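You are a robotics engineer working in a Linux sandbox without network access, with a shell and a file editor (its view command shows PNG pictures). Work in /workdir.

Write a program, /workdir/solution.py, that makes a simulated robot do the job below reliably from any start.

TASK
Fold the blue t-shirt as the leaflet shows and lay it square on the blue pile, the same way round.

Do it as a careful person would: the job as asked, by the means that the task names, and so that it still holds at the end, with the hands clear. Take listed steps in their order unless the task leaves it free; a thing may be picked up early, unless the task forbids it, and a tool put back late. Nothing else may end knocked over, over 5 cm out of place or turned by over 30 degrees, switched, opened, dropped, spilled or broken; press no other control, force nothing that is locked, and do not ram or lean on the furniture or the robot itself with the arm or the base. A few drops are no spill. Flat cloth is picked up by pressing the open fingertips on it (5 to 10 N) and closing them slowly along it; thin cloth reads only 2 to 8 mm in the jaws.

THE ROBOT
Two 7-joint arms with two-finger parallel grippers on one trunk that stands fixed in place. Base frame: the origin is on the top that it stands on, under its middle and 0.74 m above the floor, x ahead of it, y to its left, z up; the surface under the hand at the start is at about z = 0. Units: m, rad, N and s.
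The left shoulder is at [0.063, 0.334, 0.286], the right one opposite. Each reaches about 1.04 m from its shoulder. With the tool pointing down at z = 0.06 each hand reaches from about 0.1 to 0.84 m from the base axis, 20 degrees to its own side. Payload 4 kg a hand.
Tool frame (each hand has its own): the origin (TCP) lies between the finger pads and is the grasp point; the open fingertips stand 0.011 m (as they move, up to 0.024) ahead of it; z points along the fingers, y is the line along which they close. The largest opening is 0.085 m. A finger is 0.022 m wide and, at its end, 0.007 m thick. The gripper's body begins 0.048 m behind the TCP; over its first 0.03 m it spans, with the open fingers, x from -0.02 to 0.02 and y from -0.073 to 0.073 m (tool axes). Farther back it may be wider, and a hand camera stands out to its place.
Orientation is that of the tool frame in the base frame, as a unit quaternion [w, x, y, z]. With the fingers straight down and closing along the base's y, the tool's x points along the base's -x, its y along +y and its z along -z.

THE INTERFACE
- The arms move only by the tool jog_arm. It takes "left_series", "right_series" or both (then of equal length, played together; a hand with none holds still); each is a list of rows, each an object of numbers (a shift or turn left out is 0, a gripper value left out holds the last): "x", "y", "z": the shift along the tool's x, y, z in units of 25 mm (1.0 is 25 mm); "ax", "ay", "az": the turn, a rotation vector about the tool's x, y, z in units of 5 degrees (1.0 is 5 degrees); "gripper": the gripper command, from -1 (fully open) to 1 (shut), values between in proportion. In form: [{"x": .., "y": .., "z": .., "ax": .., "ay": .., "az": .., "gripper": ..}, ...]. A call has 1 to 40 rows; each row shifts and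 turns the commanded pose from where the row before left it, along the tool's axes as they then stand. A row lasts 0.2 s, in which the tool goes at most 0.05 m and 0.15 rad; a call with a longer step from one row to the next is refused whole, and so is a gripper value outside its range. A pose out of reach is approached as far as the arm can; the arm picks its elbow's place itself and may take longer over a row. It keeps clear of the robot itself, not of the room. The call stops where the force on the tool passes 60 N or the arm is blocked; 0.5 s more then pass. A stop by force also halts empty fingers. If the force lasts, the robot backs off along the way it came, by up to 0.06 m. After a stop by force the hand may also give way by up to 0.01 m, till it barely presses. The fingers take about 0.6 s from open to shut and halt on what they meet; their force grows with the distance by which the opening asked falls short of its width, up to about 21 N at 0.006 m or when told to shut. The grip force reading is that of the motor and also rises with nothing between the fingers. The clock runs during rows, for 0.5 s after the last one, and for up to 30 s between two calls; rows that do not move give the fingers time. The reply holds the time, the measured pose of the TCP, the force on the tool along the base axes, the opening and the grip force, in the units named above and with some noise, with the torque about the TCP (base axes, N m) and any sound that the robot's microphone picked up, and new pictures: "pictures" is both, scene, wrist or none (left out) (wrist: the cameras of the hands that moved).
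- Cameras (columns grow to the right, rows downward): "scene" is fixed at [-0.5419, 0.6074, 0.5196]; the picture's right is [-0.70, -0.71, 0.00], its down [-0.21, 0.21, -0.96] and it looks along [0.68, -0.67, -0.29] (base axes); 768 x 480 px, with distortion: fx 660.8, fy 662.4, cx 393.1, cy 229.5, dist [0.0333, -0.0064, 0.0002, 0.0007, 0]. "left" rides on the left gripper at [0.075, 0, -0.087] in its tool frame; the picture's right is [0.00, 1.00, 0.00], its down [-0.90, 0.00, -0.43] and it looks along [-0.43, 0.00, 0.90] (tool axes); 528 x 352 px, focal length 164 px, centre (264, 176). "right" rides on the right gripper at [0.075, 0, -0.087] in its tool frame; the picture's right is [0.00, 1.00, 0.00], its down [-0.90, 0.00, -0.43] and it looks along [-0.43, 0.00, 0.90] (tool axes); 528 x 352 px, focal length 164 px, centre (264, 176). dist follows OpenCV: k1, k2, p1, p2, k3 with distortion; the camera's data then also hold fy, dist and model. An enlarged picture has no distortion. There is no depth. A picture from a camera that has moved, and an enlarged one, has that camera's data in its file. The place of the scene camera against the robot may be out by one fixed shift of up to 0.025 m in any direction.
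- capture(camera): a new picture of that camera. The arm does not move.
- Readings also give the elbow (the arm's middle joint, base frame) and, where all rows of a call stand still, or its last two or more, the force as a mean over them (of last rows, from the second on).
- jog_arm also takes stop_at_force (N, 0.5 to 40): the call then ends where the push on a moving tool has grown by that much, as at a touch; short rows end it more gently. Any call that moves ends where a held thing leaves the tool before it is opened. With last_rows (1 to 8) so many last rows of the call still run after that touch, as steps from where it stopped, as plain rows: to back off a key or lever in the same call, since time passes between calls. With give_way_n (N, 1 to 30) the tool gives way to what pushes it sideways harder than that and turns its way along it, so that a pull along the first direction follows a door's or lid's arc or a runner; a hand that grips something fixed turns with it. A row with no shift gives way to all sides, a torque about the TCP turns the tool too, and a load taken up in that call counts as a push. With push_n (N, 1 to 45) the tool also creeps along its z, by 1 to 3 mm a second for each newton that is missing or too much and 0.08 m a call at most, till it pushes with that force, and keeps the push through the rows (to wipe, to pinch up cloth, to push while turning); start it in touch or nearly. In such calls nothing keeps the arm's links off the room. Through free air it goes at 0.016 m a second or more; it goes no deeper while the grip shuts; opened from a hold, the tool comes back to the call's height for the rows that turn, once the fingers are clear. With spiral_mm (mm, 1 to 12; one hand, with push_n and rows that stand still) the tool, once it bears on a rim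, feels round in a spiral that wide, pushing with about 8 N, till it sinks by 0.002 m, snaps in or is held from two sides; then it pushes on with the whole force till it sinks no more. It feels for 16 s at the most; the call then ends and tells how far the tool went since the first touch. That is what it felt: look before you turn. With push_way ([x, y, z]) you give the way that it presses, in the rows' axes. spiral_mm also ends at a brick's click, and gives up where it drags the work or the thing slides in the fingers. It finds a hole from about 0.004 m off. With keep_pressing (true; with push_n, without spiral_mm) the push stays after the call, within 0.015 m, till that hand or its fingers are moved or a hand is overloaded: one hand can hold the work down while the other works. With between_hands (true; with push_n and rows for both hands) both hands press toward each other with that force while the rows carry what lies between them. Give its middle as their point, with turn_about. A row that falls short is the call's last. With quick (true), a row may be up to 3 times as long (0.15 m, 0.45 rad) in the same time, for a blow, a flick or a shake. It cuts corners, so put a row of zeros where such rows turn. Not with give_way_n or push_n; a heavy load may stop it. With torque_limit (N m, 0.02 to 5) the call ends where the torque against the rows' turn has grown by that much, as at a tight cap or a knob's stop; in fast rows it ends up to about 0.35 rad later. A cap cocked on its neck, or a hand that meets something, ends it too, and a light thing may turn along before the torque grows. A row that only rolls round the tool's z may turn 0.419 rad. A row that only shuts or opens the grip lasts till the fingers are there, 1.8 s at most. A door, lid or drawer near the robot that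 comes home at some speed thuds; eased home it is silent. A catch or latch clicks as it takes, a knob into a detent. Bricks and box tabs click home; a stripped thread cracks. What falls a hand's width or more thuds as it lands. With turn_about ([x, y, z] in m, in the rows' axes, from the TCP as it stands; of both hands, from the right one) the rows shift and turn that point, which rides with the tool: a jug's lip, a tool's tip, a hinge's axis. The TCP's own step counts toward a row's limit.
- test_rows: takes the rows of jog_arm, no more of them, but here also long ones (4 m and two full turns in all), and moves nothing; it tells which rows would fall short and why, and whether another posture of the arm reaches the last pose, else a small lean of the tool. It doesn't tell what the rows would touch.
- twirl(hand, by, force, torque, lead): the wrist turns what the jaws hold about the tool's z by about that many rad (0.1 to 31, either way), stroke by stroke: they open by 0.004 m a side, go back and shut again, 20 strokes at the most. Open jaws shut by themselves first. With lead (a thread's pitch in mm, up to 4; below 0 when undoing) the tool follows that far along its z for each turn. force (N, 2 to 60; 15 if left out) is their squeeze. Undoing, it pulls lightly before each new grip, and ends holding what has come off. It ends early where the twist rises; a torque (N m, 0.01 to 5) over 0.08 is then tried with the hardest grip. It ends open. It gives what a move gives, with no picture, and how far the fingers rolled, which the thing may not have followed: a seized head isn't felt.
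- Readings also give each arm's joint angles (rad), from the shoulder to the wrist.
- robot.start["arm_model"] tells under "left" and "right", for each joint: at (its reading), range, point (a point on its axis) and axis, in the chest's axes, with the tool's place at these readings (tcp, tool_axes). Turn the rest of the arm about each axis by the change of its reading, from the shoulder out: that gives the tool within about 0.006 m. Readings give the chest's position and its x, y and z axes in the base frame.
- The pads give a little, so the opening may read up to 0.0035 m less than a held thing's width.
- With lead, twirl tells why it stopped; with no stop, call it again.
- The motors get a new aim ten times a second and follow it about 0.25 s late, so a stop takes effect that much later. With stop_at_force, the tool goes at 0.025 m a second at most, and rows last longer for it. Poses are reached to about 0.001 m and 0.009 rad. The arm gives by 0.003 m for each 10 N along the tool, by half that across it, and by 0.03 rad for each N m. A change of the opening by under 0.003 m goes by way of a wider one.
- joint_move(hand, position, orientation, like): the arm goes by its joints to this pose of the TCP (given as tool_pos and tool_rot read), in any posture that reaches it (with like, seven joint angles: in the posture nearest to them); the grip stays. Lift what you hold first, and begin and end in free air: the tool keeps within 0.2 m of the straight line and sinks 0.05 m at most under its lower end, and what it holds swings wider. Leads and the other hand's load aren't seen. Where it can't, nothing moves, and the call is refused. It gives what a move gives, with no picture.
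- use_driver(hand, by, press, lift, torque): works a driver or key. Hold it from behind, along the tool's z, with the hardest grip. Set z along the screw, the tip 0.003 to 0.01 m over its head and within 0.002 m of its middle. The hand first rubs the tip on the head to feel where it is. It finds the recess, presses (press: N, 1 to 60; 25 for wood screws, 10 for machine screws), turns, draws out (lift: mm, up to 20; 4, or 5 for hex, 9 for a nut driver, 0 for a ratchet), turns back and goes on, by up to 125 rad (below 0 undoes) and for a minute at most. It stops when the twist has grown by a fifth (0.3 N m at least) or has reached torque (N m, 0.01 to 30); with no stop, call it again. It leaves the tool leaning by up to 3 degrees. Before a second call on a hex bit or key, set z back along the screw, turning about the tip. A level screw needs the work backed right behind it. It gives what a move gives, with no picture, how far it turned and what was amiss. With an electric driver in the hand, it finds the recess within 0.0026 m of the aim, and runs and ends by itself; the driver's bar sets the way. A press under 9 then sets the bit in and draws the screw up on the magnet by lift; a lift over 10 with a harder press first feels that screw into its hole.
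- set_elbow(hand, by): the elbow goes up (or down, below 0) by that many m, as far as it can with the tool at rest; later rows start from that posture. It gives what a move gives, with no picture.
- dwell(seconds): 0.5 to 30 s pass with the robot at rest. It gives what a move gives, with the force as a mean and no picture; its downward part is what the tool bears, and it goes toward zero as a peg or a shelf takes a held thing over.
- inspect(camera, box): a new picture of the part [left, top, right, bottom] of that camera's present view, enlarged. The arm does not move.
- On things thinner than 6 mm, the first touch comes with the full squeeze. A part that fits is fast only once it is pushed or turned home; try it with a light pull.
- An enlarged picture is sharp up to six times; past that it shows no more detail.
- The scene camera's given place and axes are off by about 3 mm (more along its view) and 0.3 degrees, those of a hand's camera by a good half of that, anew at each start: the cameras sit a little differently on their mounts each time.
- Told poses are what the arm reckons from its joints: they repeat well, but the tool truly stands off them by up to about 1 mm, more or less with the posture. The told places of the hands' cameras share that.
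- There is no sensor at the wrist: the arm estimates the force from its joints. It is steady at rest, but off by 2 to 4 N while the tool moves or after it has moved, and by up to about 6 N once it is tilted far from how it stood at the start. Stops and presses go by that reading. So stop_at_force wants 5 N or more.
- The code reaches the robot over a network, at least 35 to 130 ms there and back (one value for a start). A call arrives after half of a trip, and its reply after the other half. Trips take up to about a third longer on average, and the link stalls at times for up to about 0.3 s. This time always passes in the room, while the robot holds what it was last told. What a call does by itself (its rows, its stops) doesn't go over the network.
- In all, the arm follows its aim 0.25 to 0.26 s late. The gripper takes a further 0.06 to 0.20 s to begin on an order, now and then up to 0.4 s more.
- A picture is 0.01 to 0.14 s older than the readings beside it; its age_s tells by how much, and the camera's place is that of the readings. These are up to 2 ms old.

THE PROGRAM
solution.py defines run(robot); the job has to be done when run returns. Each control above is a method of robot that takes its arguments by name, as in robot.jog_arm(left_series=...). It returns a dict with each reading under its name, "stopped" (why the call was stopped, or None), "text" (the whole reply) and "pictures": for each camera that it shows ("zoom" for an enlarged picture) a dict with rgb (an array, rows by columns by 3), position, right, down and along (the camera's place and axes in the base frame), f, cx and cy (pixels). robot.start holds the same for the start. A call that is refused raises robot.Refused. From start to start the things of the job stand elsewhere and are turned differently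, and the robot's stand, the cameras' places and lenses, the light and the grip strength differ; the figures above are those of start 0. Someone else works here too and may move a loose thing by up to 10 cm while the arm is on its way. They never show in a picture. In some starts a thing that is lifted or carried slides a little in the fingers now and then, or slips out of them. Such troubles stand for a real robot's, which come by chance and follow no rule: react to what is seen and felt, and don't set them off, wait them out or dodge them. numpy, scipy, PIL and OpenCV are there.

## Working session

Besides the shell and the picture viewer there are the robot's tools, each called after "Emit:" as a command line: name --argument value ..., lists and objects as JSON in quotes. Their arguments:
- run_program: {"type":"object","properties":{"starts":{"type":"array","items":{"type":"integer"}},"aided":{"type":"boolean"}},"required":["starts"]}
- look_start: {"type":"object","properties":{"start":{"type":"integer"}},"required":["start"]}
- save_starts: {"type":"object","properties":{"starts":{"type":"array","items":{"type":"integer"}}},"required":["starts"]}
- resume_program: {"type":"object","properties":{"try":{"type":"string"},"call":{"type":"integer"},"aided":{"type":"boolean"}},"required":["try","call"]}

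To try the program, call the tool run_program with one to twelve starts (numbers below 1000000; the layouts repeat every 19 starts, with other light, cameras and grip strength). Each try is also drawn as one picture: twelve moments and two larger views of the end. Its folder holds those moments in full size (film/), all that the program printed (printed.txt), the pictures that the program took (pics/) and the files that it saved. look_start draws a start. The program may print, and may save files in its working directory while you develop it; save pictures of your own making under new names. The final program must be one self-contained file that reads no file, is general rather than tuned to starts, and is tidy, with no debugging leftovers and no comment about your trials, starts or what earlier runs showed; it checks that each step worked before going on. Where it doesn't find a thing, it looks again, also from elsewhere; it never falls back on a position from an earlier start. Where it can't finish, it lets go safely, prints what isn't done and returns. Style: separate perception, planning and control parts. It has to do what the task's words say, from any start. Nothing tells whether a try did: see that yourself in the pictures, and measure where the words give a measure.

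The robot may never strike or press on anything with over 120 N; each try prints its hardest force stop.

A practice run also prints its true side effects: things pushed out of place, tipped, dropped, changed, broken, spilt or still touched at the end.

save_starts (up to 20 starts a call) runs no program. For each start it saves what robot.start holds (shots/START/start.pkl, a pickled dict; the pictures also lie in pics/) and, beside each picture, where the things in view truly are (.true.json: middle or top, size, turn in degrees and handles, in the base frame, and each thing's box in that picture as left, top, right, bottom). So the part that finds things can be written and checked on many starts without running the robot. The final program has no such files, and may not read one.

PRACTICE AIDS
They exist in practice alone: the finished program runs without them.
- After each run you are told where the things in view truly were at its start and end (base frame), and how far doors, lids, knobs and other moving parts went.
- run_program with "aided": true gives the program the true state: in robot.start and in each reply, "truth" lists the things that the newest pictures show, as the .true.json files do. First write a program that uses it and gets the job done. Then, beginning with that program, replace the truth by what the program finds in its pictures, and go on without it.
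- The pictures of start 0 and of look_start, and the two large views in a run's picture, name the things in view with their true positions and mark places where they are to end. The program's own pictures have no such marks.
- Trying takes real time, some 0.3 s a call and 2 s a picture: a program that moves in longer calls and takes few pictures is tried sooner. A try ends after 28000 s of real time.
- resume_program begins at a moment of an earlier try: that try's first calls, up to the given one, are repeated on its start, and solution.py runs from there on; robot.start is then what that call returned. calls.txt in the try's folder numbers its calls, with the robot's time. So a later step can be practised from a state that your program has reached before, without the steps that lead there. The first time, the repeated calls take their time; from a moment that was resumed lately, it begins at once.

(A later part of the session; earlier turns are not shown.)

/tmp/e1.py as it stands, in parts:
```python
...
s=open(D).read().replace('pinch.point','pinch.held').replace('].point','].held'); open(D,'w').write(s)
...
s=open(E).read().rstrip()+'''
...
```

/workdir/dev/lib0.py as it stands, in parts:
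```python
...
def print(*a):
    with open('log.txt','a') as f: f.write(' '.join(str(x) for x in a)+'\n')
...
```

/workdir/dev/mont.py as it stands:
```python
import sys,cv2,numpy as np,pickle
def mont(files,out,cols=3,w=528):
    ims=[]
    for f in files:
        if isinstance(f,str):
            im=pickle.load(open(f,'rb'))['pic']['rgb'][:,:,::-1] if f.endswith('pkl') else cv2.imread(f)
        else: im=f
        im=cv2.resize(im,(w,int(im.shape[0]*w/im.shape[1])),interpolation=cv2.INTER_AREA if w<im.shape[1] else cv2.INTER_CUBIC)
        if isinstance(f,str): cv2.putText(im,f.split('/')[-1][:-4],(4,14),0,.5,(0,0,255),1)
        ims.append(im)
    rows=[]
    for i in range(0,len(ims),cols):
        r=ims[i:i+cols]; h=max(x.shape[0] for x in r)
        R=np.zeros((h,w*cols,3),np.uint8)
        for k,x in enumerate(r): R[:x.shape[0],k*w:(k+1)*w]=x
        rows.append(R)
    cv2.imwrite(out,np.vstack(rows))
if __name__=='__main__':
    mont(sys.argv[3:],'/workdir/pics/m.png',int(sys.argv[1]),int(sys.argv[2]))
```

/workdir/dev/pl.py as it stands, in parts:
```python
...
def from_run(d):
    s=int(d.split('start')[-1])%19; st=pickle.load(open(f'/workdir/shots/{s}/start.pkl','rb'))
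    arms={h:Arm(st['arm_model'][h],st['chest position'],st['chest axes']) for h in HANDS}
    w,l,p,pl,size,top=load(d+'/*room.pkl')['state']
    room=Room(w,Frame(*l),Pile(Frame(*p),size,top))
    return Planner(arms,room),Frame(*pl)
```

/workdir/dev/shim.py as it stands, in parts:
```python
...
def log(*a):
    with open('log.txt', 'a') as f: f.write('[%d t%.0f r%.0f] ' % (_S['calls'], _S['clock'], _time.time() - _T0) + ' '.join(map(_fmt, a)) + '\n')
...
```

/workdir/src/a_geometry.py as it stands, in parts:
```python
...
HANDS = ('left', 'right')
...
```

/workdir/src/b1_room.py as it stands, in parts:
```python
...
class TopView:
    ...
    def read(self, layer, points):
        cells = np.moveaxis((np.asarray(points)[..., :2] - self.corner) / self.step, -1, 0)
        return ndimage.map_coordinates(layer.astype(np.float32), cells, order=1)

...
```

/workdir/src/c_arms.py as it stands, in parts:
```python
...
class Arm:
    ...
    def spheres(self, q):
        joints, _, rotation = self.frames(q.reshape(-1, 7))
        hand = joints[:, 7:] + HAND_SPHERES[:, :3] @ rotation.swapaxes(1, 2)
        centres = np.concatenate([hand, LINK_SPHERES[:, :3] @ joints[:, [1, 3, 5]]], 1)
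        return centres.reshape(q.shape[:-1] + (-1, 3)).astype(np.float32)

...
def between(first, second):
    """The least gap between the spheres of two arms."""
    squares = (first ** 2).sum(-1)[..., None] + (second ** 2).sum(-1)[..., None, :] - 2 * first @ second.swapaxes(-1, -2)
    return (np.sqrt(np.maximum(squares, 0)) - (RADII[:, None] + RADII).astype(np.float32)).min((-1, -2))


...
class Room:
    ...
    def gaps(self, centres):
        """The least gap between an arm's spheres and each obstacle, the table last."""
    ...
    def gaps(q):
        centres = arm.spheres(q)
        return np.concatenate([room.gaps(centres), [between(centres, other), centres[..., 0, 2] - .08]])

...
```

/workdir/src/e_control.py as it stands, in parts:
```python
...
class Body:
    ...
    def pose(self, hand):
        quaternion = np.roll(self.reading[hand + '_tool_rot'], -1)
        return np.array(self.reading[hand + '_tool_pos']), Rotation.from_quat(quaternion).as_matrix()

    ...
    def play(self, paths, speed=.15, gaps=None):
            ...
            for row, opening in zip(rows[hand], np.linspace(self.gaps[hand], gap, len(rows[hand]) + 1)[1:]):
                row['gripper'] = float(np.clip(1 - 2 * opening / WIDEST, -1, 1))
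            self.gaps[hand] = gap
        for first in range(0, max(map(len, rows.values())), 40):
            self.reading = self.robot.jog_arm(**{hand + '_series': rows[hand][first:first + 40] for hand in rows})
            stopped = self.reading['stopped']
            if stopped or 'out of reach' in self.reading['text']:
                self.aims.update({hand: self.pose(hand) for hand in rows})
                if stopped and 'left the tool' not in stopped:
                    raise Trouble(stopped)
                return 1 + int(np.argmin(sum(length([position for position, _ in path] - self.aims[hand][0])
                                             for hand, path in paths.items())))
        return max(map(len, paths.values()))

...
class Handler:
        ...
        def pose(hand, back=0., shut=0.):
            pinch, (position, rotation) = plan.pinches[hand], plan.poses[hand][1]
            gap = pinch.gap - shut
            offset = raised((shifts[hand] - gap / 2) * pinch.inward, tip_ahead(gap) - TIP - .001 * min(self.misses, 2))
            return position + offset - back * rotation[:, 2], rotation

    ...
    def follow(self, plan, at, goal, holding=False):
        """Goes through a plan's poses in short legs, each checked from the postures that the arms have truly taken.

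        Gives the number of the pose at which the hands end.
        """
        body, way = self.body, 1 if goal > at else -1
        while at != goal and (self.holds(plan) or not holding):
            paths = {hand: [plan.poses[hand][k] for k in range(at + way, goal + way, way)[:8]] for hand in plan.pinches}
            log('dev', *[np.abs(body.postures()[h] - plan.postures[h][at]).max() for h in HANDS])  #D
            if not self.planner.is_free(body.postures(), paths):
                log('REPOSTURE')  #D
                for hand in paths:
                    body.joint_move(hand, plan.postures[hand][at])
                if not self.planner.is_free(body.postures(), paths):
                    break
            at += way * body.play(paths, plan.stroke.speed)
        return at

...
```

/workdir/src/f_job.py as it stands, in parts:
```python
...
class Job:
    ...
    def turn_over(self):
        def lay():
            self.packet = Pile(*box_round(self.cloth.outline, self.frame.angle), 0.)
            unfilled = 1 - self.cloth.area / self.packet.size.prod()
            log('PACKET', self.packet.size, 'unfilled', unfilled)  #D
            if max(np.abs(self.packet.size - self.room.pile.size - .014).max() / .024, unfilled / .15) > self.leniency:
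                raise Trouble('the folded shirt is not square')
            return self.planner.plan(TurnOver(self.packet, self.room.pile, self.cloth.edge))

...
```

Emit:
run_program --starts '[57,60,64,67,68,58,59,61,63,65,69,71]' --aided true

```text
start 57: the program ran to its end; ended at 473 s after 210 calls; force stops 0; side effects: none; picture: runs/030_start57/film.png
truly, at the start (base frame, m): blue t-shirt middle [0.209, -0.053, 0.026], its own corners (two of the hem, then the upper outer ends) [[0.226, -0.061, 0.001], [0.197, -0.001, 0.001], [0.179, 0.037, 0.005], [0.268, -0.132, 0.001]], the middle of its top edge [0.219, 0.062, 0.001], 24% lying open; leaflet middle [0.479, -0.477, 0.133], turned -89.0 degrees; folded blue t-shirt middle [0.136, -0.566, 0.052], turned -64.0 degrees; folded blue t-shirt middle [0.146, -0.568, 0.031], turned -63.0 degrees; folded blue t-shirt middle [0.138, -0.566, 0.01], turned -66.0 degrees
truly, at the end (base frame, m): blue t-shirt middle [0.118, -0.579, 0.077], its own corners (two of the hem, then the upper outer ends) [[0.099, -0.472, 0.023], [0.19, -0.605, 0.064], [0.215, -0.615, 0.069], [0.149, -0.516, 0.063]], the middle of its top edge [0.247, -0.529, 0.064], 30% lying open; folded blue t-shirt middle [0.136, -0.567, 0.052], turned -64.0 degrees; folded blue t-shirt middle [0.145, -0.568, 0.031], turned -63.0 degrees; folded blue t-shirt middle [0.138, -0.566, 0.01], turned -66.0 degrees; leaflet middle [0.479, -0.477, 0.133], turned -89.0 degrees
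The shirt lies folded on the pile.

start 60: the program ran to its end; ended at 609 s after 293 calls; force stops 0; side effects: none; picture: runs/030_start60/film.png
truly, at the start (base frame, m): blue t-shirt middle [0.137, -0.124, 0.026], its own corners (two of the hem, then the upper outer ends) [[0.153, -0.133, 0.001], [0.128, -0.071, 0.001], [0.111, -0.033, 0.005], [0.192, -0.206, 0.001]], the middle of its top edge [0.153, -0.01, 0.001], 24% lying open; leaflet middle [0.447, -0.425, 0.133], turned -97.0 degrees; folded blue t-shirt middle [0.061, -0.564, 0.052], turned -99.0 degrees; folded blue t-shirt middle [0.071, -0.574, 0.031], turned -98.0 degrees
truly, at the end (base frame, m): blue t-shirt middle [0.053, -0.569, 0.077], its own corners (two of the hem, then the upper outer ends) [[0.125, -0.536, 0.072], [0.138, -0.656, 0.074], [0.094, -0.628, 0.072], [0.059, -0.564, 0.09]], the middle of its top edge [0.171, -0.591, 0.064], 29% lying open; folded blue t-shirt middle [0.061, -0.564, 0.052], turned -100.0 degrees; folded blue t-shirt middle [0.07, -0.574, 0.031], turned -98.0 degrees; folded blue t-shirt middle [0.065, -0.568, 0.01], turned -101.0 degrees; leaflet middle [0.447, -0.425, 0.133], turned -97.0 degrees

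start 64: the program ran to its end; ended at 459 s after 202 calls; force stops 0; side effects: none; picture: runs/030_start64/film.png
truly, at the start (base frame, m): blue t-shirt middle [0.242, -0.038, 0.026], its own corners (two of the hem, then the upper outer ends) [[0.26, -0.043, 0.001], [0.22, 0.011, 0.001], [0.195, 0.044, 0.005], [0.315, -0.105, 0.001]], the middle of its top edge [0.23, 0.076, 0.001], 24% lying open; leaflet middle [0.466, -0.44, 0.133], turned -97.0 degrees; folded blue t-shirt middle [0.132, -0.539, 0.052], turned -75.0 degrees; folded blue t-shirt middle [0.143, -0.536, 0.031], turned -74.0 degrees
truly, at the end (base frame, m): blue t-shirt middle [0.136, -0.534, 0.076], its own corners (two of the hem, then the upper outer ends) [[0.199, -0.425, 0.049], [0.199, -0.592, 0.068], [0.187, -0.622, 0.064], [0.226, -0.462, 0.063]], the middle of its top edge [0.262, -0.534, 0.044], 32% lying open; folded blue t-shirt middle [0.132, -0.539, 0.052], turned -75.0 degrees; folded blue t-shirt middle [0.143, -0.536, 0.031], turned -74.0 degrees; folded blue t-shirt middle [0.136, -0.53, 0.01], turned -76.0 degrees; leaflet middle [0.466, -0.44, 0.133], turned -97.0 degrees
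The shirt lies folded on the pile.

start 67: the program ran to its end; ended at 515 s after 252 calls; force stops 0; side effects: none; picture: runs/030_start67/film.png
truly, at the start (base frame, m): blue t-shirt middle [0.145, -0.066, 0.026], its own corners (two of the hem, then the upper outer ends) [[0.164, -0.065, 0.001], [0.11, -0.026, 0.001], [0.075, -0.002, 0.005], [0.235, -0.106, 0.001]], the middle of its top edge [0.098, 0.039, 0.001], 24% lying open; leaflet middle [0.422, -0.421, 0.133], turned -74.0 degrees; folded blue t-shirt middle [0.079, -0.586, 0.052], turned -108.0 degrees; folded blue t-shirt middle [0.087, -0.594, 0.031], turned -107.0 degrees; folded blue t-shirt middle [0.082, -0.585, 0.01], turned -109.0 degrees
truly, at the end (base frame, m): blue t-shirt middle [0.069, -0.589, 0.075], its own corners (two of the hem, then the upper outer ends) [[0.181, -0.519, 0.048], [0.113, -0.707, 0.075], [0.085, -0.696, 0.074], [0.083, -0.574, 0.08]], the middle of its top edge [0.181, -0.623, 0.061], 31% lying open; folded blue t-shirt middle [0.068, -0.587, 0.052], turned -111.0 degrees; folded blue t-shirt middle [0.078, -0.592, 0.031], turned -108.0 degrees; folded blue t-shirt middle [0.074, -0.583, 0.01], turned -111.0 degrees; leaflet middle [0.422, -0.421, 0.133], turned -74.0 degrees
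The shirt lies folded on the pile.

start 68: the program ran to its end; ended at 489 s after 209 calls; force stops 0; side effects: none; picture: runs/030_start68/film.png
truly, at the start (base frame, m): blue t-shirt middle [0.193, -0.165, 0.026], its own corners (two of the hem, then the upper outer ends) [[0.21, -0.174, 0.001], [0.183, -0.112, 0.001], [0.165, -0.074, 0.005], [0.25, -0.245, 0.001]], the middle of its top edge [0.206, -0.051, 0.001], 24% lying open; leaflet middle [0.387, -0.605, 0.133], turned -89.0 degrees; folded blue t-shirt middle [0.086, -0.551, 0.052], turned -109.0 degrees; folded blue t-shirt middle [0.094, -0.558, 0.031], turned -108.0 degrees; folded blue t-shirt middle [0.089, -0.549, 0.01], turned -110.0 degrees
truly, at the end (base frame, m): blue t-shirt middle [0.089, -0.557, 0.078], its own corners (two of the hem, then the upper outer ends) [[0.181, -0.526, 0.066], [0.157, -0.644, 0.069], [0.116, -0.653, 0.083], [0.131, -0.576, 0.067]], the middle of its top edge [0.2, -0.609, 0.052], 28% lying open; folded blue t-shirt middle [0.084, -0.551, 0.052], turned -110.0 degrees; folded blue t-shirt middle [0.092, -0.557, 0.031], turned -109.0 degrees; folded blue t-shirt middle [0.087, -0.548, 0.01], turned -112.0 degrees; leaflet middle [0.387, -0.605, 0.133], turned -89.0 degrees
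The shirt lies folded on the pile.

start 58: the program ran to its end; ended at 171 s after 74 calls; force stops 0; side effects: none; picture: runs/030_start58/film.png
truly, at the start (base frame, m): blue t-shirt middle [0.19, -0.152, 0.026], its own corners (two of the hem, then the upper outer ends) [[0.204, -0.139, 0.001], [0.137, -0.144, 0.001], [0.095, -0.148, 0.005], [0.285, -0.125, 0.001]], the middle of its top edge [0.087, -0.102, 0.001], 24% lying open; leaflet middle [0.637, -0.228, 0.133], turned -44.0 degrees; folded blue t-shirt middle [0.406, -0.399, 0.052], turned -58.0 degrees; folded blue t-shirt middle [0.42, -0.4, 0.031], turned -57.0 degrees; folded blue t-shirt middle [0.41, -0.397, 0.01], turned -60.0 degrees
truly, at the end (base frame, m): blue t-shirt middle [0.26, -0.069, 0.006], its own corners (two of the hem, then the upper outer ends) [[0.203, 0.185, 0.015], [0.469, 0.093, 0.006], [0.352, -0.201, 0.026], [0.072, -0.136, 0.026]], the middle of its top edge [0.197, -0.263, 0.002], 88% lying open; leaflet middle [0.637, -0.228, 0.133], turned -44.0 degrees
Not finished (the shirt is not folded): the arms have no free way.

start 59: the program ran to its end; ended at 415 s after 204 calls; force stops 0; side effects: none; picture: runs/030_start59/film.png
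truly, at the start (base frame, m): blue t-shirt middle [0.146, -0.177, 0.026], its own corners (two of the hem, then the upper outer ends) [[0.162, -0.167, 0.001], [0.096, -0.158, 0.001], [0.054, -0.154, 0.005], [0.244, -0.169, 0.001]], the middle of its top edge [0.054, -0.107, 0.001], 24% lying open; folded blue t-shirt middle [0.424, -0.446, 0.052], turned -66.0 degrees; folded blue t-shirt middle [0.433, -0.445, 0.031], turned -65.0 degrees; folded blue t-shirt middle [0.424, -0.442, 0.01], turned -67.0 degrees; leaflet middle [0.709, -0.317, 0.133], turned -43.0 degrees
truly, at the end (base frame, m): blue t-shirt middle [0.418, -0.449, 0.078], its own corners (two of the hem, then the upper outer ends) [[0.454, -0.336, 0.073], [0.524, -0.483, 0.072], [0.485, -0.483, 0.072], [0.421, -0.412, 0.077]], the middle of its top edge [0.515, -0.395, 0.064], 28% lying open; folded blue t-shirt middle [0.424, -0.447, 0.052], turned -66.0 degrees; folded blue t-shirt middle [0.433, -0.445, 0.031], turned -65.0 degrees; folded blue t-shirt middle [0.424, -0.442, 0.01], turned -67.0 degrees; leaflet middle [0.709, -0.317, 0.133], turned -43.0 degrees
The shirt lies folded on the pile.

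start 61: the program ran to its end; ended at 183 s after 69 calls; force stops 0; side effects: none; picture: runs/030_start61/film.png
truly, at the start (base frame, m): blue t-shirt middle [0.221, -0.147, 0.026], its own corners (two of the hem, then the upper outer ends) [[0.24, -0.146, 0.001], [0.187, -0.105, 0.001], [0.153, -0.08, 0.005], [0.309, -0.19, 0.001]], the middle of its top edge [0.177, -0.04, 0.001], 24% lying open; folded blue t-shirt middle [0.432, -0.504, 0.052], turned -54.0 degrees; folded blue t-shirt middle [0.445, -0.503, 0.031], turned -52.0 degrees; folded blue t-shirt middle [0.438, -0.504, 0.01], turned -55.0 degrees; leaflet middle [0.623, -0.301, 0.133], turned -46.0 degrees
truly, at the end (base frame, m): blue t-shirt middle [0.254, -0.078, 0.012], its own corners (two of the hem, then the upper outer ends) [[0.274, 0.087, 0.031], [0.437, 0.027, 0.008], [0.261, -0.235, 0.02], [0.123, -0.026, 0.001]], the middle of its top edge [0.177, -0.216, 0.021], 57% lying open
Not finished (the shirt is not folded): the arms have no free way.

start 63: the program ran to its end; ended at 657 s after 271 calls; force stops 0; side effects: shirt is still touched; picture: runs/030_start63/film.png
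truly, at the start (base frame, m): blue t-shirt middle [0.198, -0.113, 0.026], its own corners (two of the hem, then the upper outer ends) [[0.216, -0.109, 0.001], [0.158, -0.077, 0.001], [0.12, -0.058, 0.005], [0.292, -0.142, 0.001]], the middle of its top edge [0.138, -0.014, 0.001], 24% lying open; folded blue t-shirt middle [0.418, -0.469, 0.052], turned -18.0 degrees; folded blue t-shirt middle [0.426, -0.464, 0.031], turned -17.0 degrees; folded blue t-shirt middle [0.419, -0.468, 0.01], turned -19.0 degrees; leaflet middle [0.717, -0.339, 0.133], turned -43.0 degrees
truly, at the end (base frame, m): blue t-shirt middle [0.375, -0.172, 0.012], its own corners (two of the hem, then the upper outer ends) [[0.36, -0.298, 0.009], [0.442, -0.248, 0.017], [0.439, -0.195, 0.005], [0.351, -0.186, 0.017]], the middle of its top edge [0.399, -0.279, 0.002], 26% lying open; folded blue t-shirt middle [0.426, -0.464, 0.031], turned -17.0 degrees; folded blue t-shirt middle [0.419, -0.468, 0.01], turned -19.0 degrees; folded blue t-shirt middle [0.418, -0.469, 0.052], turned -18.0 degrees; leaflet middle [0.717, -0.339, 0.133], turned -43.0 degrees

start 65: the program ran to its end; ended at 621 s after 257 calls; force stops 0; side effects: shirt is still touched; picture: runs/030_start65/film.png
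truly, at the start (base frame, m): blue t-shirt middle [0.236, -0.146, 0.026], its own corners (two of the hem, then the upper outer ends) [[0.254, -0.14, 0.001], [0.192, -0.115, 0.001], [0.153, -0.1, 0.005], [0.333, -0.164, 0.001]], the middle of its top edge [0.166, -0.054, 0.001], 24% lying open; folded blue t-shirt middle [0.511, -0.522, 0.052], turned -33.0 degrees; folded blue t-shirt middle [0.516, -0.51, 0.031], turned -32.0 degrees; folded blue t-shirt middle [0.508, -0.511, 0.01], turned -35.0 degrees; leaflet middle [0.583, -0.173, 0.133], turned -47.0 degrees
truly, at the end (base frame, m): blue t-shirt middle [0.042, -0.313, 0.014], its own corners (two of the hem, then the upper outer ends) [[0.228, -0.288, 0.02], [0.206, -0.286, 0.015], [0.037, -0.354, 0.004], [-0.033, -0.297, 0.001]], the middle of its top edge [0.023, -0.441, -0.058], 29% lying open; leaflet middle [0.586, -0.174, 0.133], turned -47.0 degrees; folded blue t-shirt middle [0.511, -0.522, 0.052], turned -33.0 degrees; folded blue t-shirt middle [0.508, -0.511, 0.01], turned -35.0 degrees; folded blue t-shirt middle [0.516, -0.51, 0.031], turned -32.0 degrees

start 69: the program ran to its end; ended at 416 s after 179 calls; force stops 0; side effects: none; picture: runs/030_start69/film.png
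truly, at the start (base frame, m): blue t-shirt middle [0.228, -0.141, 0.026], its own corners (two of the hem, then the upper outer ends) [[0.244, -0.132, 0.001], [0.178, -0.123, 0.001], [0.136, -0.118, 0.005], [0.326, -0.135, 0.001]], the middle of its top edge [0.137, -0.071, 0.001], 24% lying open; folded blue t-shirt middle [0.43, -0.547, 0.052], turned -48.0 degrees; folded blue t-shirt middle [0.44, -0.543, 0.031], turned -47.0 degrees; folded blue t-shirt middle [0.433, -0.544, 0.01], turned -49.0 degrees; leaflet middle [0.647, -0.29, 0.133], turned -42.0 degrees
truly, at the end (base frame, m): blue t-shirt middle [0.424, -0.555, 0.075], its own corners (two of the hem, then the upper outer ends) [[0.44, -0.432, 0.073], [0.542, -0.541, 0.067], [0.479, -0.589, 0.071], [0.464, -0.529, 0.073]], the middle of its top edge [0.505, -0.475, 0.064], 29% lying open; folded blue t-shirt middle [0.43, -0.547, 0.052], turned -48.0 degrees; folded blue t-shirt middle [0.44, -0.543, 0.031], turned -47.0 degrees; folded blue t-shirt middle [0.433, -0.544, 0.01], turned -49.0 degrees; leaflet middle [0.647, -0.29, 0.133], turned -42.0 degrees
The shirt lies folded on the pile.

start 71: the program ran to its end; ended at 673 s after 319 calls; force stops 0; side effects: shirt is still touched; picture: runs/030_start71/film.png
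truly, at the start (base frame, m): blue t-shirt middle [0.206, -0.12, 0.026], its own corners (two of the hem, then the upper outer ends) [[0.223, -0.112, 0.001], [0.158, -0.097, 0.001], [0.117, -0.088, 0.005], [0.305, -0.124, 0.001]], the middle of its top edge [0.123, -0.041, 0.001], 24% lying open; folded blue t-shirt middle [0.439, -0.519, 0.052], turned -30.0 degrees; folded blue t-shirt middle [0.445, -0.509, 0.031], turned -28.0 degrees; folded blue t-shirt middle [0.436, -0.51, 0.01], turned -31.0 degrees; leaflet middle [0.613, -0.256, 0.133], turned -44.0 degrees
truly, at the end (base frame, m): blue t-shirt middle [0.232, -0.073, 0.006], its own corners (two of the hem, then the upper outer ends) [[0.232, 0.185, 0.013], [0.399, 0.093, 0.029], [0.17, -0.201, 0.021], [0.065, -0.092, 0.001]], the middle of its top edge [0.161, -0.263, 0.002], 72% lying open; leaflet middle [0.613, -0.256, 0.133], turned -44.0 degrees; folded blue t-shirt middle [0.436, -0.51, 0.01], turned -31.0 degrees; folded blue t-shirt middle [0.445, -0.509, 0.031], turned -28.0 degrees; folded blue t-shirt middle [0.439, -0.519, 0.052], turned -30.0 degrees
```

```bash
cd /workdir && cat > dev/sum.py <<'EOF'
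# compact story of each run: python dev/sum.py RUNPREFIX...
import sys,glob,re
for p in sys.argv[1:]:
  for f in sorted(glob.glob('/workdir/runs/%s*/log.txt'%p)):
    out=[];n=''
    for l in open(f):
        m=re.match(r'\[(\d+) t(\d+) r(\d+)\] (.*)',l)
        if not m: continue
        c,t,r,x=m.groups(); w=x.split()
        if not w: continue
        mm=lambda s:re.sub(r'-?\d*\.\d+',lambda k:str(round(float(k.group())*1000)),s).replace(' ','')
        if w[0]=='KEEP' and w[2] in('look','final'): out.append('#'+w[1])
        elif w[0]=='PLAN': out.append('%s(%d,%s)'%(w[1][:2] if w[1]!='Fold' else 'F',float(w[3]),w[5][1:]))
        elif w[0]=='SHIRT':
            fl=eval(x[x.rindex('['):]); k=max(range(6),key=lambda i:fl[i]); out.append(('h' if 'hem' in w else '')+('u' if 'up' in w else '')+'LCWHSR'[k]+str(fl[k]) if 'hem' in w else 'a'+w[w.index('area')+1][2:])
        elif w[0] in('SIDE','STRIP','PACKET'): out.append(w[0][:2]+mm(x[len(w[0]):].replace('unfilled','u')))
        elif w[0]=='ONPILE': out.append('ON'+mm(x[6:x.index('sun')].replace('beyond','b')))
        elif w[0] in('MISSED','TROUBLE','FAILED','CRASH'): out.append('<%s@%s %s>'%(w[0][:4],c,x.split(': ')[-1][-38:]))
        elif w[0] in('REPOSTURE','REFUSED'): out.append(w[0][:3])
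        elif w[0]=='|' and ('stopped' in x or 'reach' in x or 'leant' in x): out.append('<@%s %s>'%(c,'slip' if 'left the tool' in x else x[x.index('(')+1:][:60] if 'reach' in x else x[5:90]))
        elif w[0] in('DONE','END'): out.append(w[0]+(' r'+r if w[0]=='END' else ''))
        elif w[0].isupper() and w[0] not in('KEEP','PILE') and len(w[0])>3: out.append(mm(x))
    print(f.split('/')[-2][9:]+':',' '.join(out))
EOF
python dev/sum.py 030; python dev/fin.py 330 5 runs/030_*/*final.pkl | cut -c14-
```

```text
57: #2 a035 Sh(2,.02) #6 huS4.5 He(4,.01) #10 hR3.3 He(5,.03) #14 hR1.8 He(5,.02) #18 hR1.0 F(16,.26) #22 SI[12,88] F(3,.03) #26 SI[7,-91] ST440[179,176,172,166,166] F(6,.06) #30 PA[235,196]u109 Tu(19,.07) #34 ON[-8,7]-1b[[15,20],[18,13]] DONE END r3211
58: <@1 row 2: joint 6 at its end (1 is at the shoulder); short by 0> #2 a034 Sh(11,.21) REF REF REF <@34 the left forearm leant on something, up to 6 N> REF REF REF <@35 stopped in row 1 (left hand): the arm was blocked (arm near the robot's body); the co> <TROU@35 commanded pose is now the measured one> #6 huR5.4 He(16,.22) <TROU@63 the arms have no free way> <TROU@66 the arms have no free way> <TROU@67 the arms have no free way> <FAIL@67 FAILED the arms have no free way> END r1746
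59: #2 a034 Sh(9,.08) #6 hC3.7 He(14,.23) #10 hC5.3 He(5,.03) REF REF REF REF REF <TROU@89 the left arm has no free way> <@91 row 1: the arm would meet the other arm; short by 0.026 m an> REF REF REF REF REF REF REF REF REF REF REF REF #14 hL0.5 F(6,.12) #18 SI[21,93] F(11,.16) REP #22 SI[112,-90] ST433[177,180,176,174,177] F(7,.02) #26 PA[219,189]u59 Tu(6,.02) #30 ON[8,1]5b[[10,14],[5,12]] DONE END r2802
60: #2 a036 Sh(13,.04) #6 huS5.0 He(17,.25) <TROU@57 the arms have no free way> #10 hR3.4 He(5,.04) #14 hR1.8 He(6,.06) #18 hR2.0 He(8,.08) #22 hC2.5 Sh(21,.28) REF REF REF REF REF REF REF REF REF REF REF REF #26 hC4.0 He(5,.02) #30 hC0.4 F(0,.02) #34 SI[165,95] F(3,.04) #38 SI[399,-102] ST439[186,191,190,184,186] F(42,.17) #42 PA[224,198]u85 Tu(65,.41) <CRAS@281 dev cap> END r3912
61: #2 a035 Sh(6,.08) #6 huR6.7 He(63,.54) REF REF REF REF REF <TROU@59 the left arm has no free way> <@61 row 3: the arm would meet the other arm; short by 0.027 m an> <TROU@61 the arms have no free way> <TROU@62 the arms have no free way> <TROU@63 the arms have no free way> <FAIL@63 FAILED the arms have no free way> END r1531
63: #2 a034 Sh(5,.09) #6 huH7.1 He(32,.24) #10 hR6.3 He(6,.05) #14 hR4.7 He(6,.04) #18 hR3.7 He(8,.04) #22 hR2.7 He(6,.03) #26 hR1.7 He(6,.03) #30 hR1.2 F(8,.14) #34 SI[356,99] F(11,.11) #38 SI[58,-89] ST439[174,181,183,176,176] F(15,.16) #42 PA[224,197]u84 Tu(7,.03) <CRAS@271 dev cap> END r3922
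64: #2 a034 Sh(3,.02) #6 huH5.6 He(6,.02) #10 hR2.1 He(2,.02) #14 hR2.7 He(2,.00) #18 hR0.9 F(0,.04) #22 SI[336,96] F(0,.00) #26 SI[183,-90] ST441[171,180,180,175,171] F(11,.04) #30 PA[226,194]u110 Tu(22,.09) #34 ON[6,9]-6b[[22,24],[1,16]] DONE END r3320
65: #2 a035 Sh(14,.09) #6 huH5.9 Sh(28,.18) <MISS@45 the shirt has moved> #9 Sh(13,.10) REP <@69 the right upper arm leant on something, up to 4 N> REP REF <@70 the right upper arm leant on something, up to 29 N> <@71 the right upper arm leant on something, up to 36 N> #13 a068 Sh(33,.07) #17 a067 Sh(34,.09) <MISS@113 the shirt has moved> #20 Sh(36,.11) <MISS@128 the shirt has moved> #23 Sh(34,.13) <MISS@143 the shirt has moved> <TROU@143 the shirt has moved> #26 a067 Sh(17,.08) #30 hC4.0 Sh(49,.23) REF REF REF <@182 row 1: the arm would meet the other arm; short by 0.012 m an> <@196 the right upper arm leant on something, up to 56 N> <@196 stopped in row 20 (right hand): the arm was blocked; the commanded pose is now the me> <TROU@196 commanded pose is now the measured one> #33 a030 Sh(36,.34) <MISS@212 the shirt has moved> #36 Sh(36,.33) REF REF REF REF REF REF REF REF <MISS@231 the shirt has moved> #39 Sh(37,.23) <CRAS@245 dev cap> END r3902
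67: #2 a034 Sh(3,.03) REP #6 hS4.8 He(11,.05) #10 hH2.6 He(12,.13) #14 hR2.1 He(14,.08) <MISS@109 a pinch came up empty> #17 He(14,.06) #21 hR0.8 F(6,.14) #25 SI[145,92] F(6,.04) REF REF REF REF REF <@193 row 1: the arm would meet the other arm; short by 0.005 m an> #29 SI[137,-92] ST439[182,182,181,174,174] F(18,.18) #33 PA[225,193]u74 Tu(56,.43) #37 ON[-4,-15]-1b[[10,12],[6,28]] DONE END r3398
68: #2 a036 Sh(1,.04) #6 huR5.0 He(1,.03) #10 hC1.2 He(2,.02) #14 hR0.8 F(1,.08) #18 SI[63,89] F(2,.02) #22 SI[336,-123] F(0,.00) #25 SI[357,-104] ST444[184,188,183,181,185] F(4,.04) #29 PA[229,203]u98 Tu(48,.11) #33 ON[82,-11]-2b[[39,5],[-3,24]] Dr(2,.08) #36 ON[3,-2]-2b[[24,12],[-3,15]] DONE END r3356
69: #2 a034 Sh(5,.03) #6 huH5.9 He(25,.27) <TROU@59 the arms have no free way> #10 hR2.3 He(6,.05) #14 hS0.2 F(2,.02) #18 SI[116,93] F(5,.09) #22 SI[114,-95] ST434[188,189,183,179,183] F(18,.19) #26 PA[221,198]u75 Tu(9,.02) #30 ON[-3,1]-1b[[11,16],[6,15]] DONE END r3092
71: #2 a034 Sh(6,.10) #6 huR5.5 He(60,.68) REP <TROU@59 the arms have no free way> #10 hR6.5 He(9,.07) #14 hH6.8 He(8,.05) #18 hR5.8 Sh(7,.07) REF REF REF REF REF REF REF REF REF REF #22 hC6.9 He(6,.05) #26 hR3.1 He(4,.05) REP #30 hR2.9 He(5,.04) REP #34 hR3.9 Sh(5,.07) REF REF REF REF REF REF REF REF REF REF REF REF #38 hC7.5 He(5,.03) #42 hC0.4 F(2,.09) <CRAS@297 dev cap> END r3908
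t57/034_final.pkl my pile [-0.005  0.003] 1.0 [0.215 0.178] 0.059 top 0.107
t59/030_final.pkl my pile [-0.005  0.002] 0.6 [0.215 0.178] 0.057 top 0.103
t64/034_final.pkl my pile [-0.001 -0.002] 0.9 [0.215 0.178] 0.059 top 0.106
t67/037_final.pkl my pile [0.009 0.002] 4.6 [0.219 0.18 ] 0.056 top 0.105
t68/033_final.pkl my pile [ 0.001 -0.   ] 2.1 [0.214 0.177] 0.058 top 0.108
t68/036_final.pkl my pile [ 0.001 -0.   ] 2.1 [0.214 0.177] 0.058 top 0.11
t69/030_final.pkl my pile [-0.003  0.003] 1.0 [0.214 0.177] 0.058 top 0.097
```

View /workdir/pics/m.png

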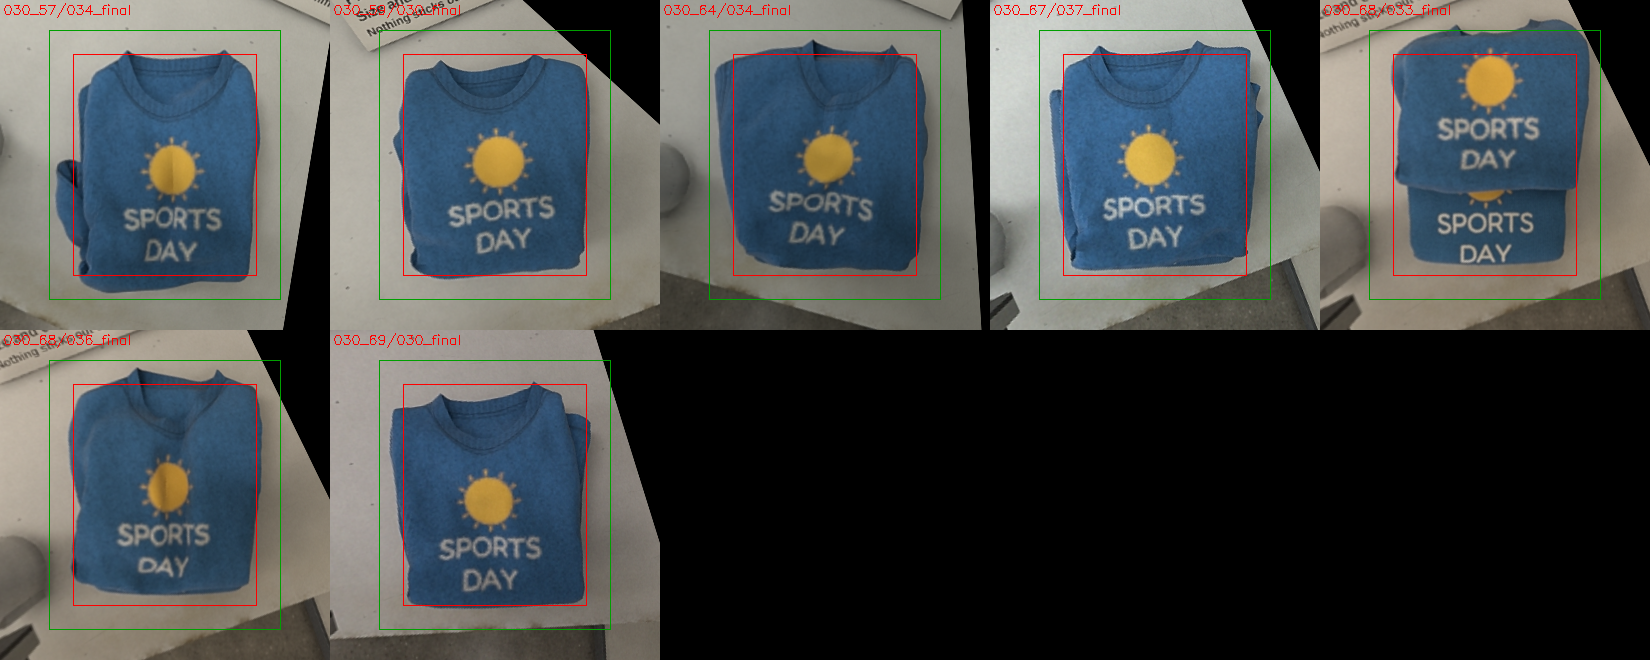

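```bash
cd /workdir && cat >> dev/pl.py <<'EOF'
def qs(d): return {c:dict(zip(HANDS,map(np.array,q))) for c,q in map(eval,open('/workdir/runs/%s/q.txt'%d))}
def state(P,q):
    out=[];c={}
    for h in HANDS:
        a=P.arms[h];c[h]=a.spheres(q[h]);g=P.room.gaps(c[h]); p,R=a.pose(q[h])
        out.append('%s q%s p%s tilt%d '%(h[0],np.round(q[h],1).tolist(),np.round(p,2).tolist(),math.degrees(math.acos(-R[2,2])))+' '.join('%s%.0f'%(n,x*1000) for n,x in zip(['trunk','w0','w1','leaf','pile','table'],g) if x<.025))
    return ' | '.join(out).replace(', ',',')+' arms%.0f'%(1000*between(c['left'],c['right']))
EOF
cat > /tmp/a.py <<'EOF'
exec(open('/workdir/dev/pl.py').read())
for s,cs in((58,(32,33,34,35,63)),(59,(87,88,89)),(60,(57,)),(61,(57,58,59)),(69,(59,)),(71,(59,)),(65,(67,68,69,70,71,195,196))):
    d='030_start%d'%s; P,_=from_run(d); Q=qs(d)
    for c in cs:
        if c in Q: print(s,c,state(P,Q[c]))
EOF
python /tmp/a.py
```

```text
58 32 l q[1.7,1.1,-0.3,1.0,0.4,1.5,0.9] p[0.0,-0.21,0.05] tilt25 trunk18 | r q[-1.2,0.9,-0.9,2.4,0.4,0.4,2.2] p[0.27,-0.31,0.04] tilt35 pile19 arms142
58 33 l q[1.8,1.2,-0.4,0.4,0.6,1.9,1.0] p[-0.04,-0.25,0.15] tilt25 trunk10 | r q[-1.6,0.8,-1.2,2.2,0.2,0.9,2.4] p[0.27,-0.39,0.14] tilt34  arms95
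58 34 l q[1.8,1.1,-0.4,0.5,0.5,1.9,1.0] p[-0.09,-0.26,0.19] tilt16 trunk14 | r q[-1.6,0.8,-1.2,2.2,0.2,0.9,2.4] p[0.27,-0.39,0.14] tilt34  arms137
58 35 l q[1.8,1.1,-0.4,0.5,0.5,1.9,1.0] p[-0.09,-0.26,0.19] tilt16 trunk14 | r q[-1.6,0.8,-1.2,2.2,0.2,0.9,2.4] p[0.27,-0.39,0.14] tilt34  arms135
58 63 l q[0.6,0.4,-0.0,2.0,0.2,0.5,2.4] p[0.43,0.11,0.14] tilt14  | r q[-1.6,-1.0,-2.3,1.0,-0.7,1.6,-1.1] p[0.22,0.21,0.14] tilt13 w023 arms19
59 87 l q[0.3,-0.3,-0.9,1.3,0.3,0.9,1.2] p[0.21,-0.1,0.73] tilt73  | r q[1.6,0.7,0.0,1.4,0.2,1.2,-1.4] p[0.1,0.15,0.14] tilt14  arms35
59 88 l q[0.8,0.2,-0.2,0.9,0.1,1.7,-0.4] p[0.34,-0.05,0.54] tilt18  | r q[1.6,0.7,0.0,1.4,0.2,1.2,-1.4] p[0.1,0.15,0.14] tilt14  arms-6
59 89 l q[0.9,0.3,-0.1,0.9,0.1,1.8,-0.7] p[0.33,-0.05,0.51] tilt9  | r q[1.6,0.7,0.0,1.4,0.2,1.2,-1.4] p[0.1,0.15,0.14] tilt14  arms-16
60 57 l q[0.0,0.7,-0.7,1.8,0.4,0.6,0.1] p[0.51,0.03,0.14] tilt20  | r q[1.1,1.2,-0.1,0.4,0.4,1.8,-2.1] p[0.39,0.23,0.14] tilt18  arms20
61 57 l q[0.6,0.4,0.0,1.9,-0.1,0.7,0.0] p[0.44,0.08,0.15] tilt8 w019 | r q[1.1,0.9,-0.4,1.2,0.5,1.3,-1.6] p[0.28,0.18,0.14] tilt11  arms15
61 58 l q[0.9,0.4,0.0,1.1,-0.0,1.6,-0.7] p[0.38,-0.05,0.39] tilt2  | r q[1.1,0.9,-0.4,1.2,0.5,1.3,-1.6] p[0.28,0.18,0.14] tilt11  arms27
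61 59 l q[0.9,0.4,0.0,0.9,-0.0,1.8,-0.8] p[0.35,-0.05,0.44] tilt1  | r q[1.1,0.9,-0.4,1.2,0.5,1.3,-1.6] p[0.28,0.18,0.14] tilt11  arms-1
69 59 l q[0.6,0.4,-0.0,1.9,0.2,0.6,-0.4] p[0.45,0.07,0.15] tilt12  | r q[-1.6,-1.0,-2.2,1.0,-0.6,1.5,-1.0] p[0.29,0.18,0.15] tilt11 w020 arms26
71 59 l q[0.7,0.4,0.2,2.0,-0.3,0.6,0.3] p[0.44,0.09,0.15] tilt13 w016 | r q[1.1,1.0,-0.4,0.9,0.4,1.5,-2.0] p[0.26,0.2,0.14] tilt14  arms16
65 67 l q[0.8,0.1,-0.4,1.3,-0.3,1.7,-0.7] p[0.11,-0.03,0.46] tilt17  | r q[-1.3,-0.9,0.7,1.6,0.2,1.9,-1.9] p[-0.12,-0.34,0.46] tilt25  arms42
65 68 l q[0.8,0.1,-0.4,1.3,-0.3,1.7,-0.7] p[0.12,-0.02,0.46] tilt18  | r q[-1.3,-0.9,0.7,1.6,0.2,1.9,-1.9] p[-0.12,-0.35,0.46] tilt25  arms55
65 69 l q[0.8,0.1,-0.4,1.3,-0.3,1.7,-0.7] p[0.12,-0.01,0.46] tilt18  | r q[-1.3,-0.8,0.8,1.6,0.2,1.9,-1.9] p[-0.13,-0.36,0.46] tilt25  arms61
65 70 l q[0.8,0.1,-0.4,1.3,-0.3,1.7,-0.7] p[0.12,-0.02,0.46] tilt18  | r q[-1.5,-0.5,0.7,1.6,0.4,2.0,-1.3] p[-0.15,-0.34,0.46] tilt5  arms74
65 71 l q[1.0,1.2,-0.2,0.7,0.3,1.2,-0.6] p[0.46,-0.28,0.05] tilt8  | r q[-1.0,0.8,-0.1,1.8,0.3,0.9,-2.7] p[0.24,-0.62,0.03] tilt22  arms244
65 195 l q[1.3,0.2,-0.5,1.4,0.6,1.9,-2.6] p[0.18,0.04,0.45] tilt38  | r q[2.2,-0.1,-0.9,1.7,0.6,1.6,1.9] p[-0.18,-0.17,0.45] tilt39  arms201
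65 196 l q[1.1,1.0,-0.4,1.0,0.4,1.1,-2.5] p[0.3,-0.3,0.12] tilt9  | r q[2.6,-1.4,-1.2,2.2,-0.7,1.7,1.4] p[0.06,-0.49,0.14] tilt33  arms56
```

```bash
cd /workdir && f(){ s=$1; shift; for n in "$@"; do printf "runs/030_start$s/%03d_look.pkl " $n; done; }; python dev/v.py -c shirt -r .29 -n 7 -p 260 $(f 63 6 10 14 18 22 26 30) $(f 71 6 10 14 18 22 26 34) $(f 60 6 10 14 18 22 26 30) $(f 65 6 9 13 17 26 30 33)
```

```text
(no output)
```

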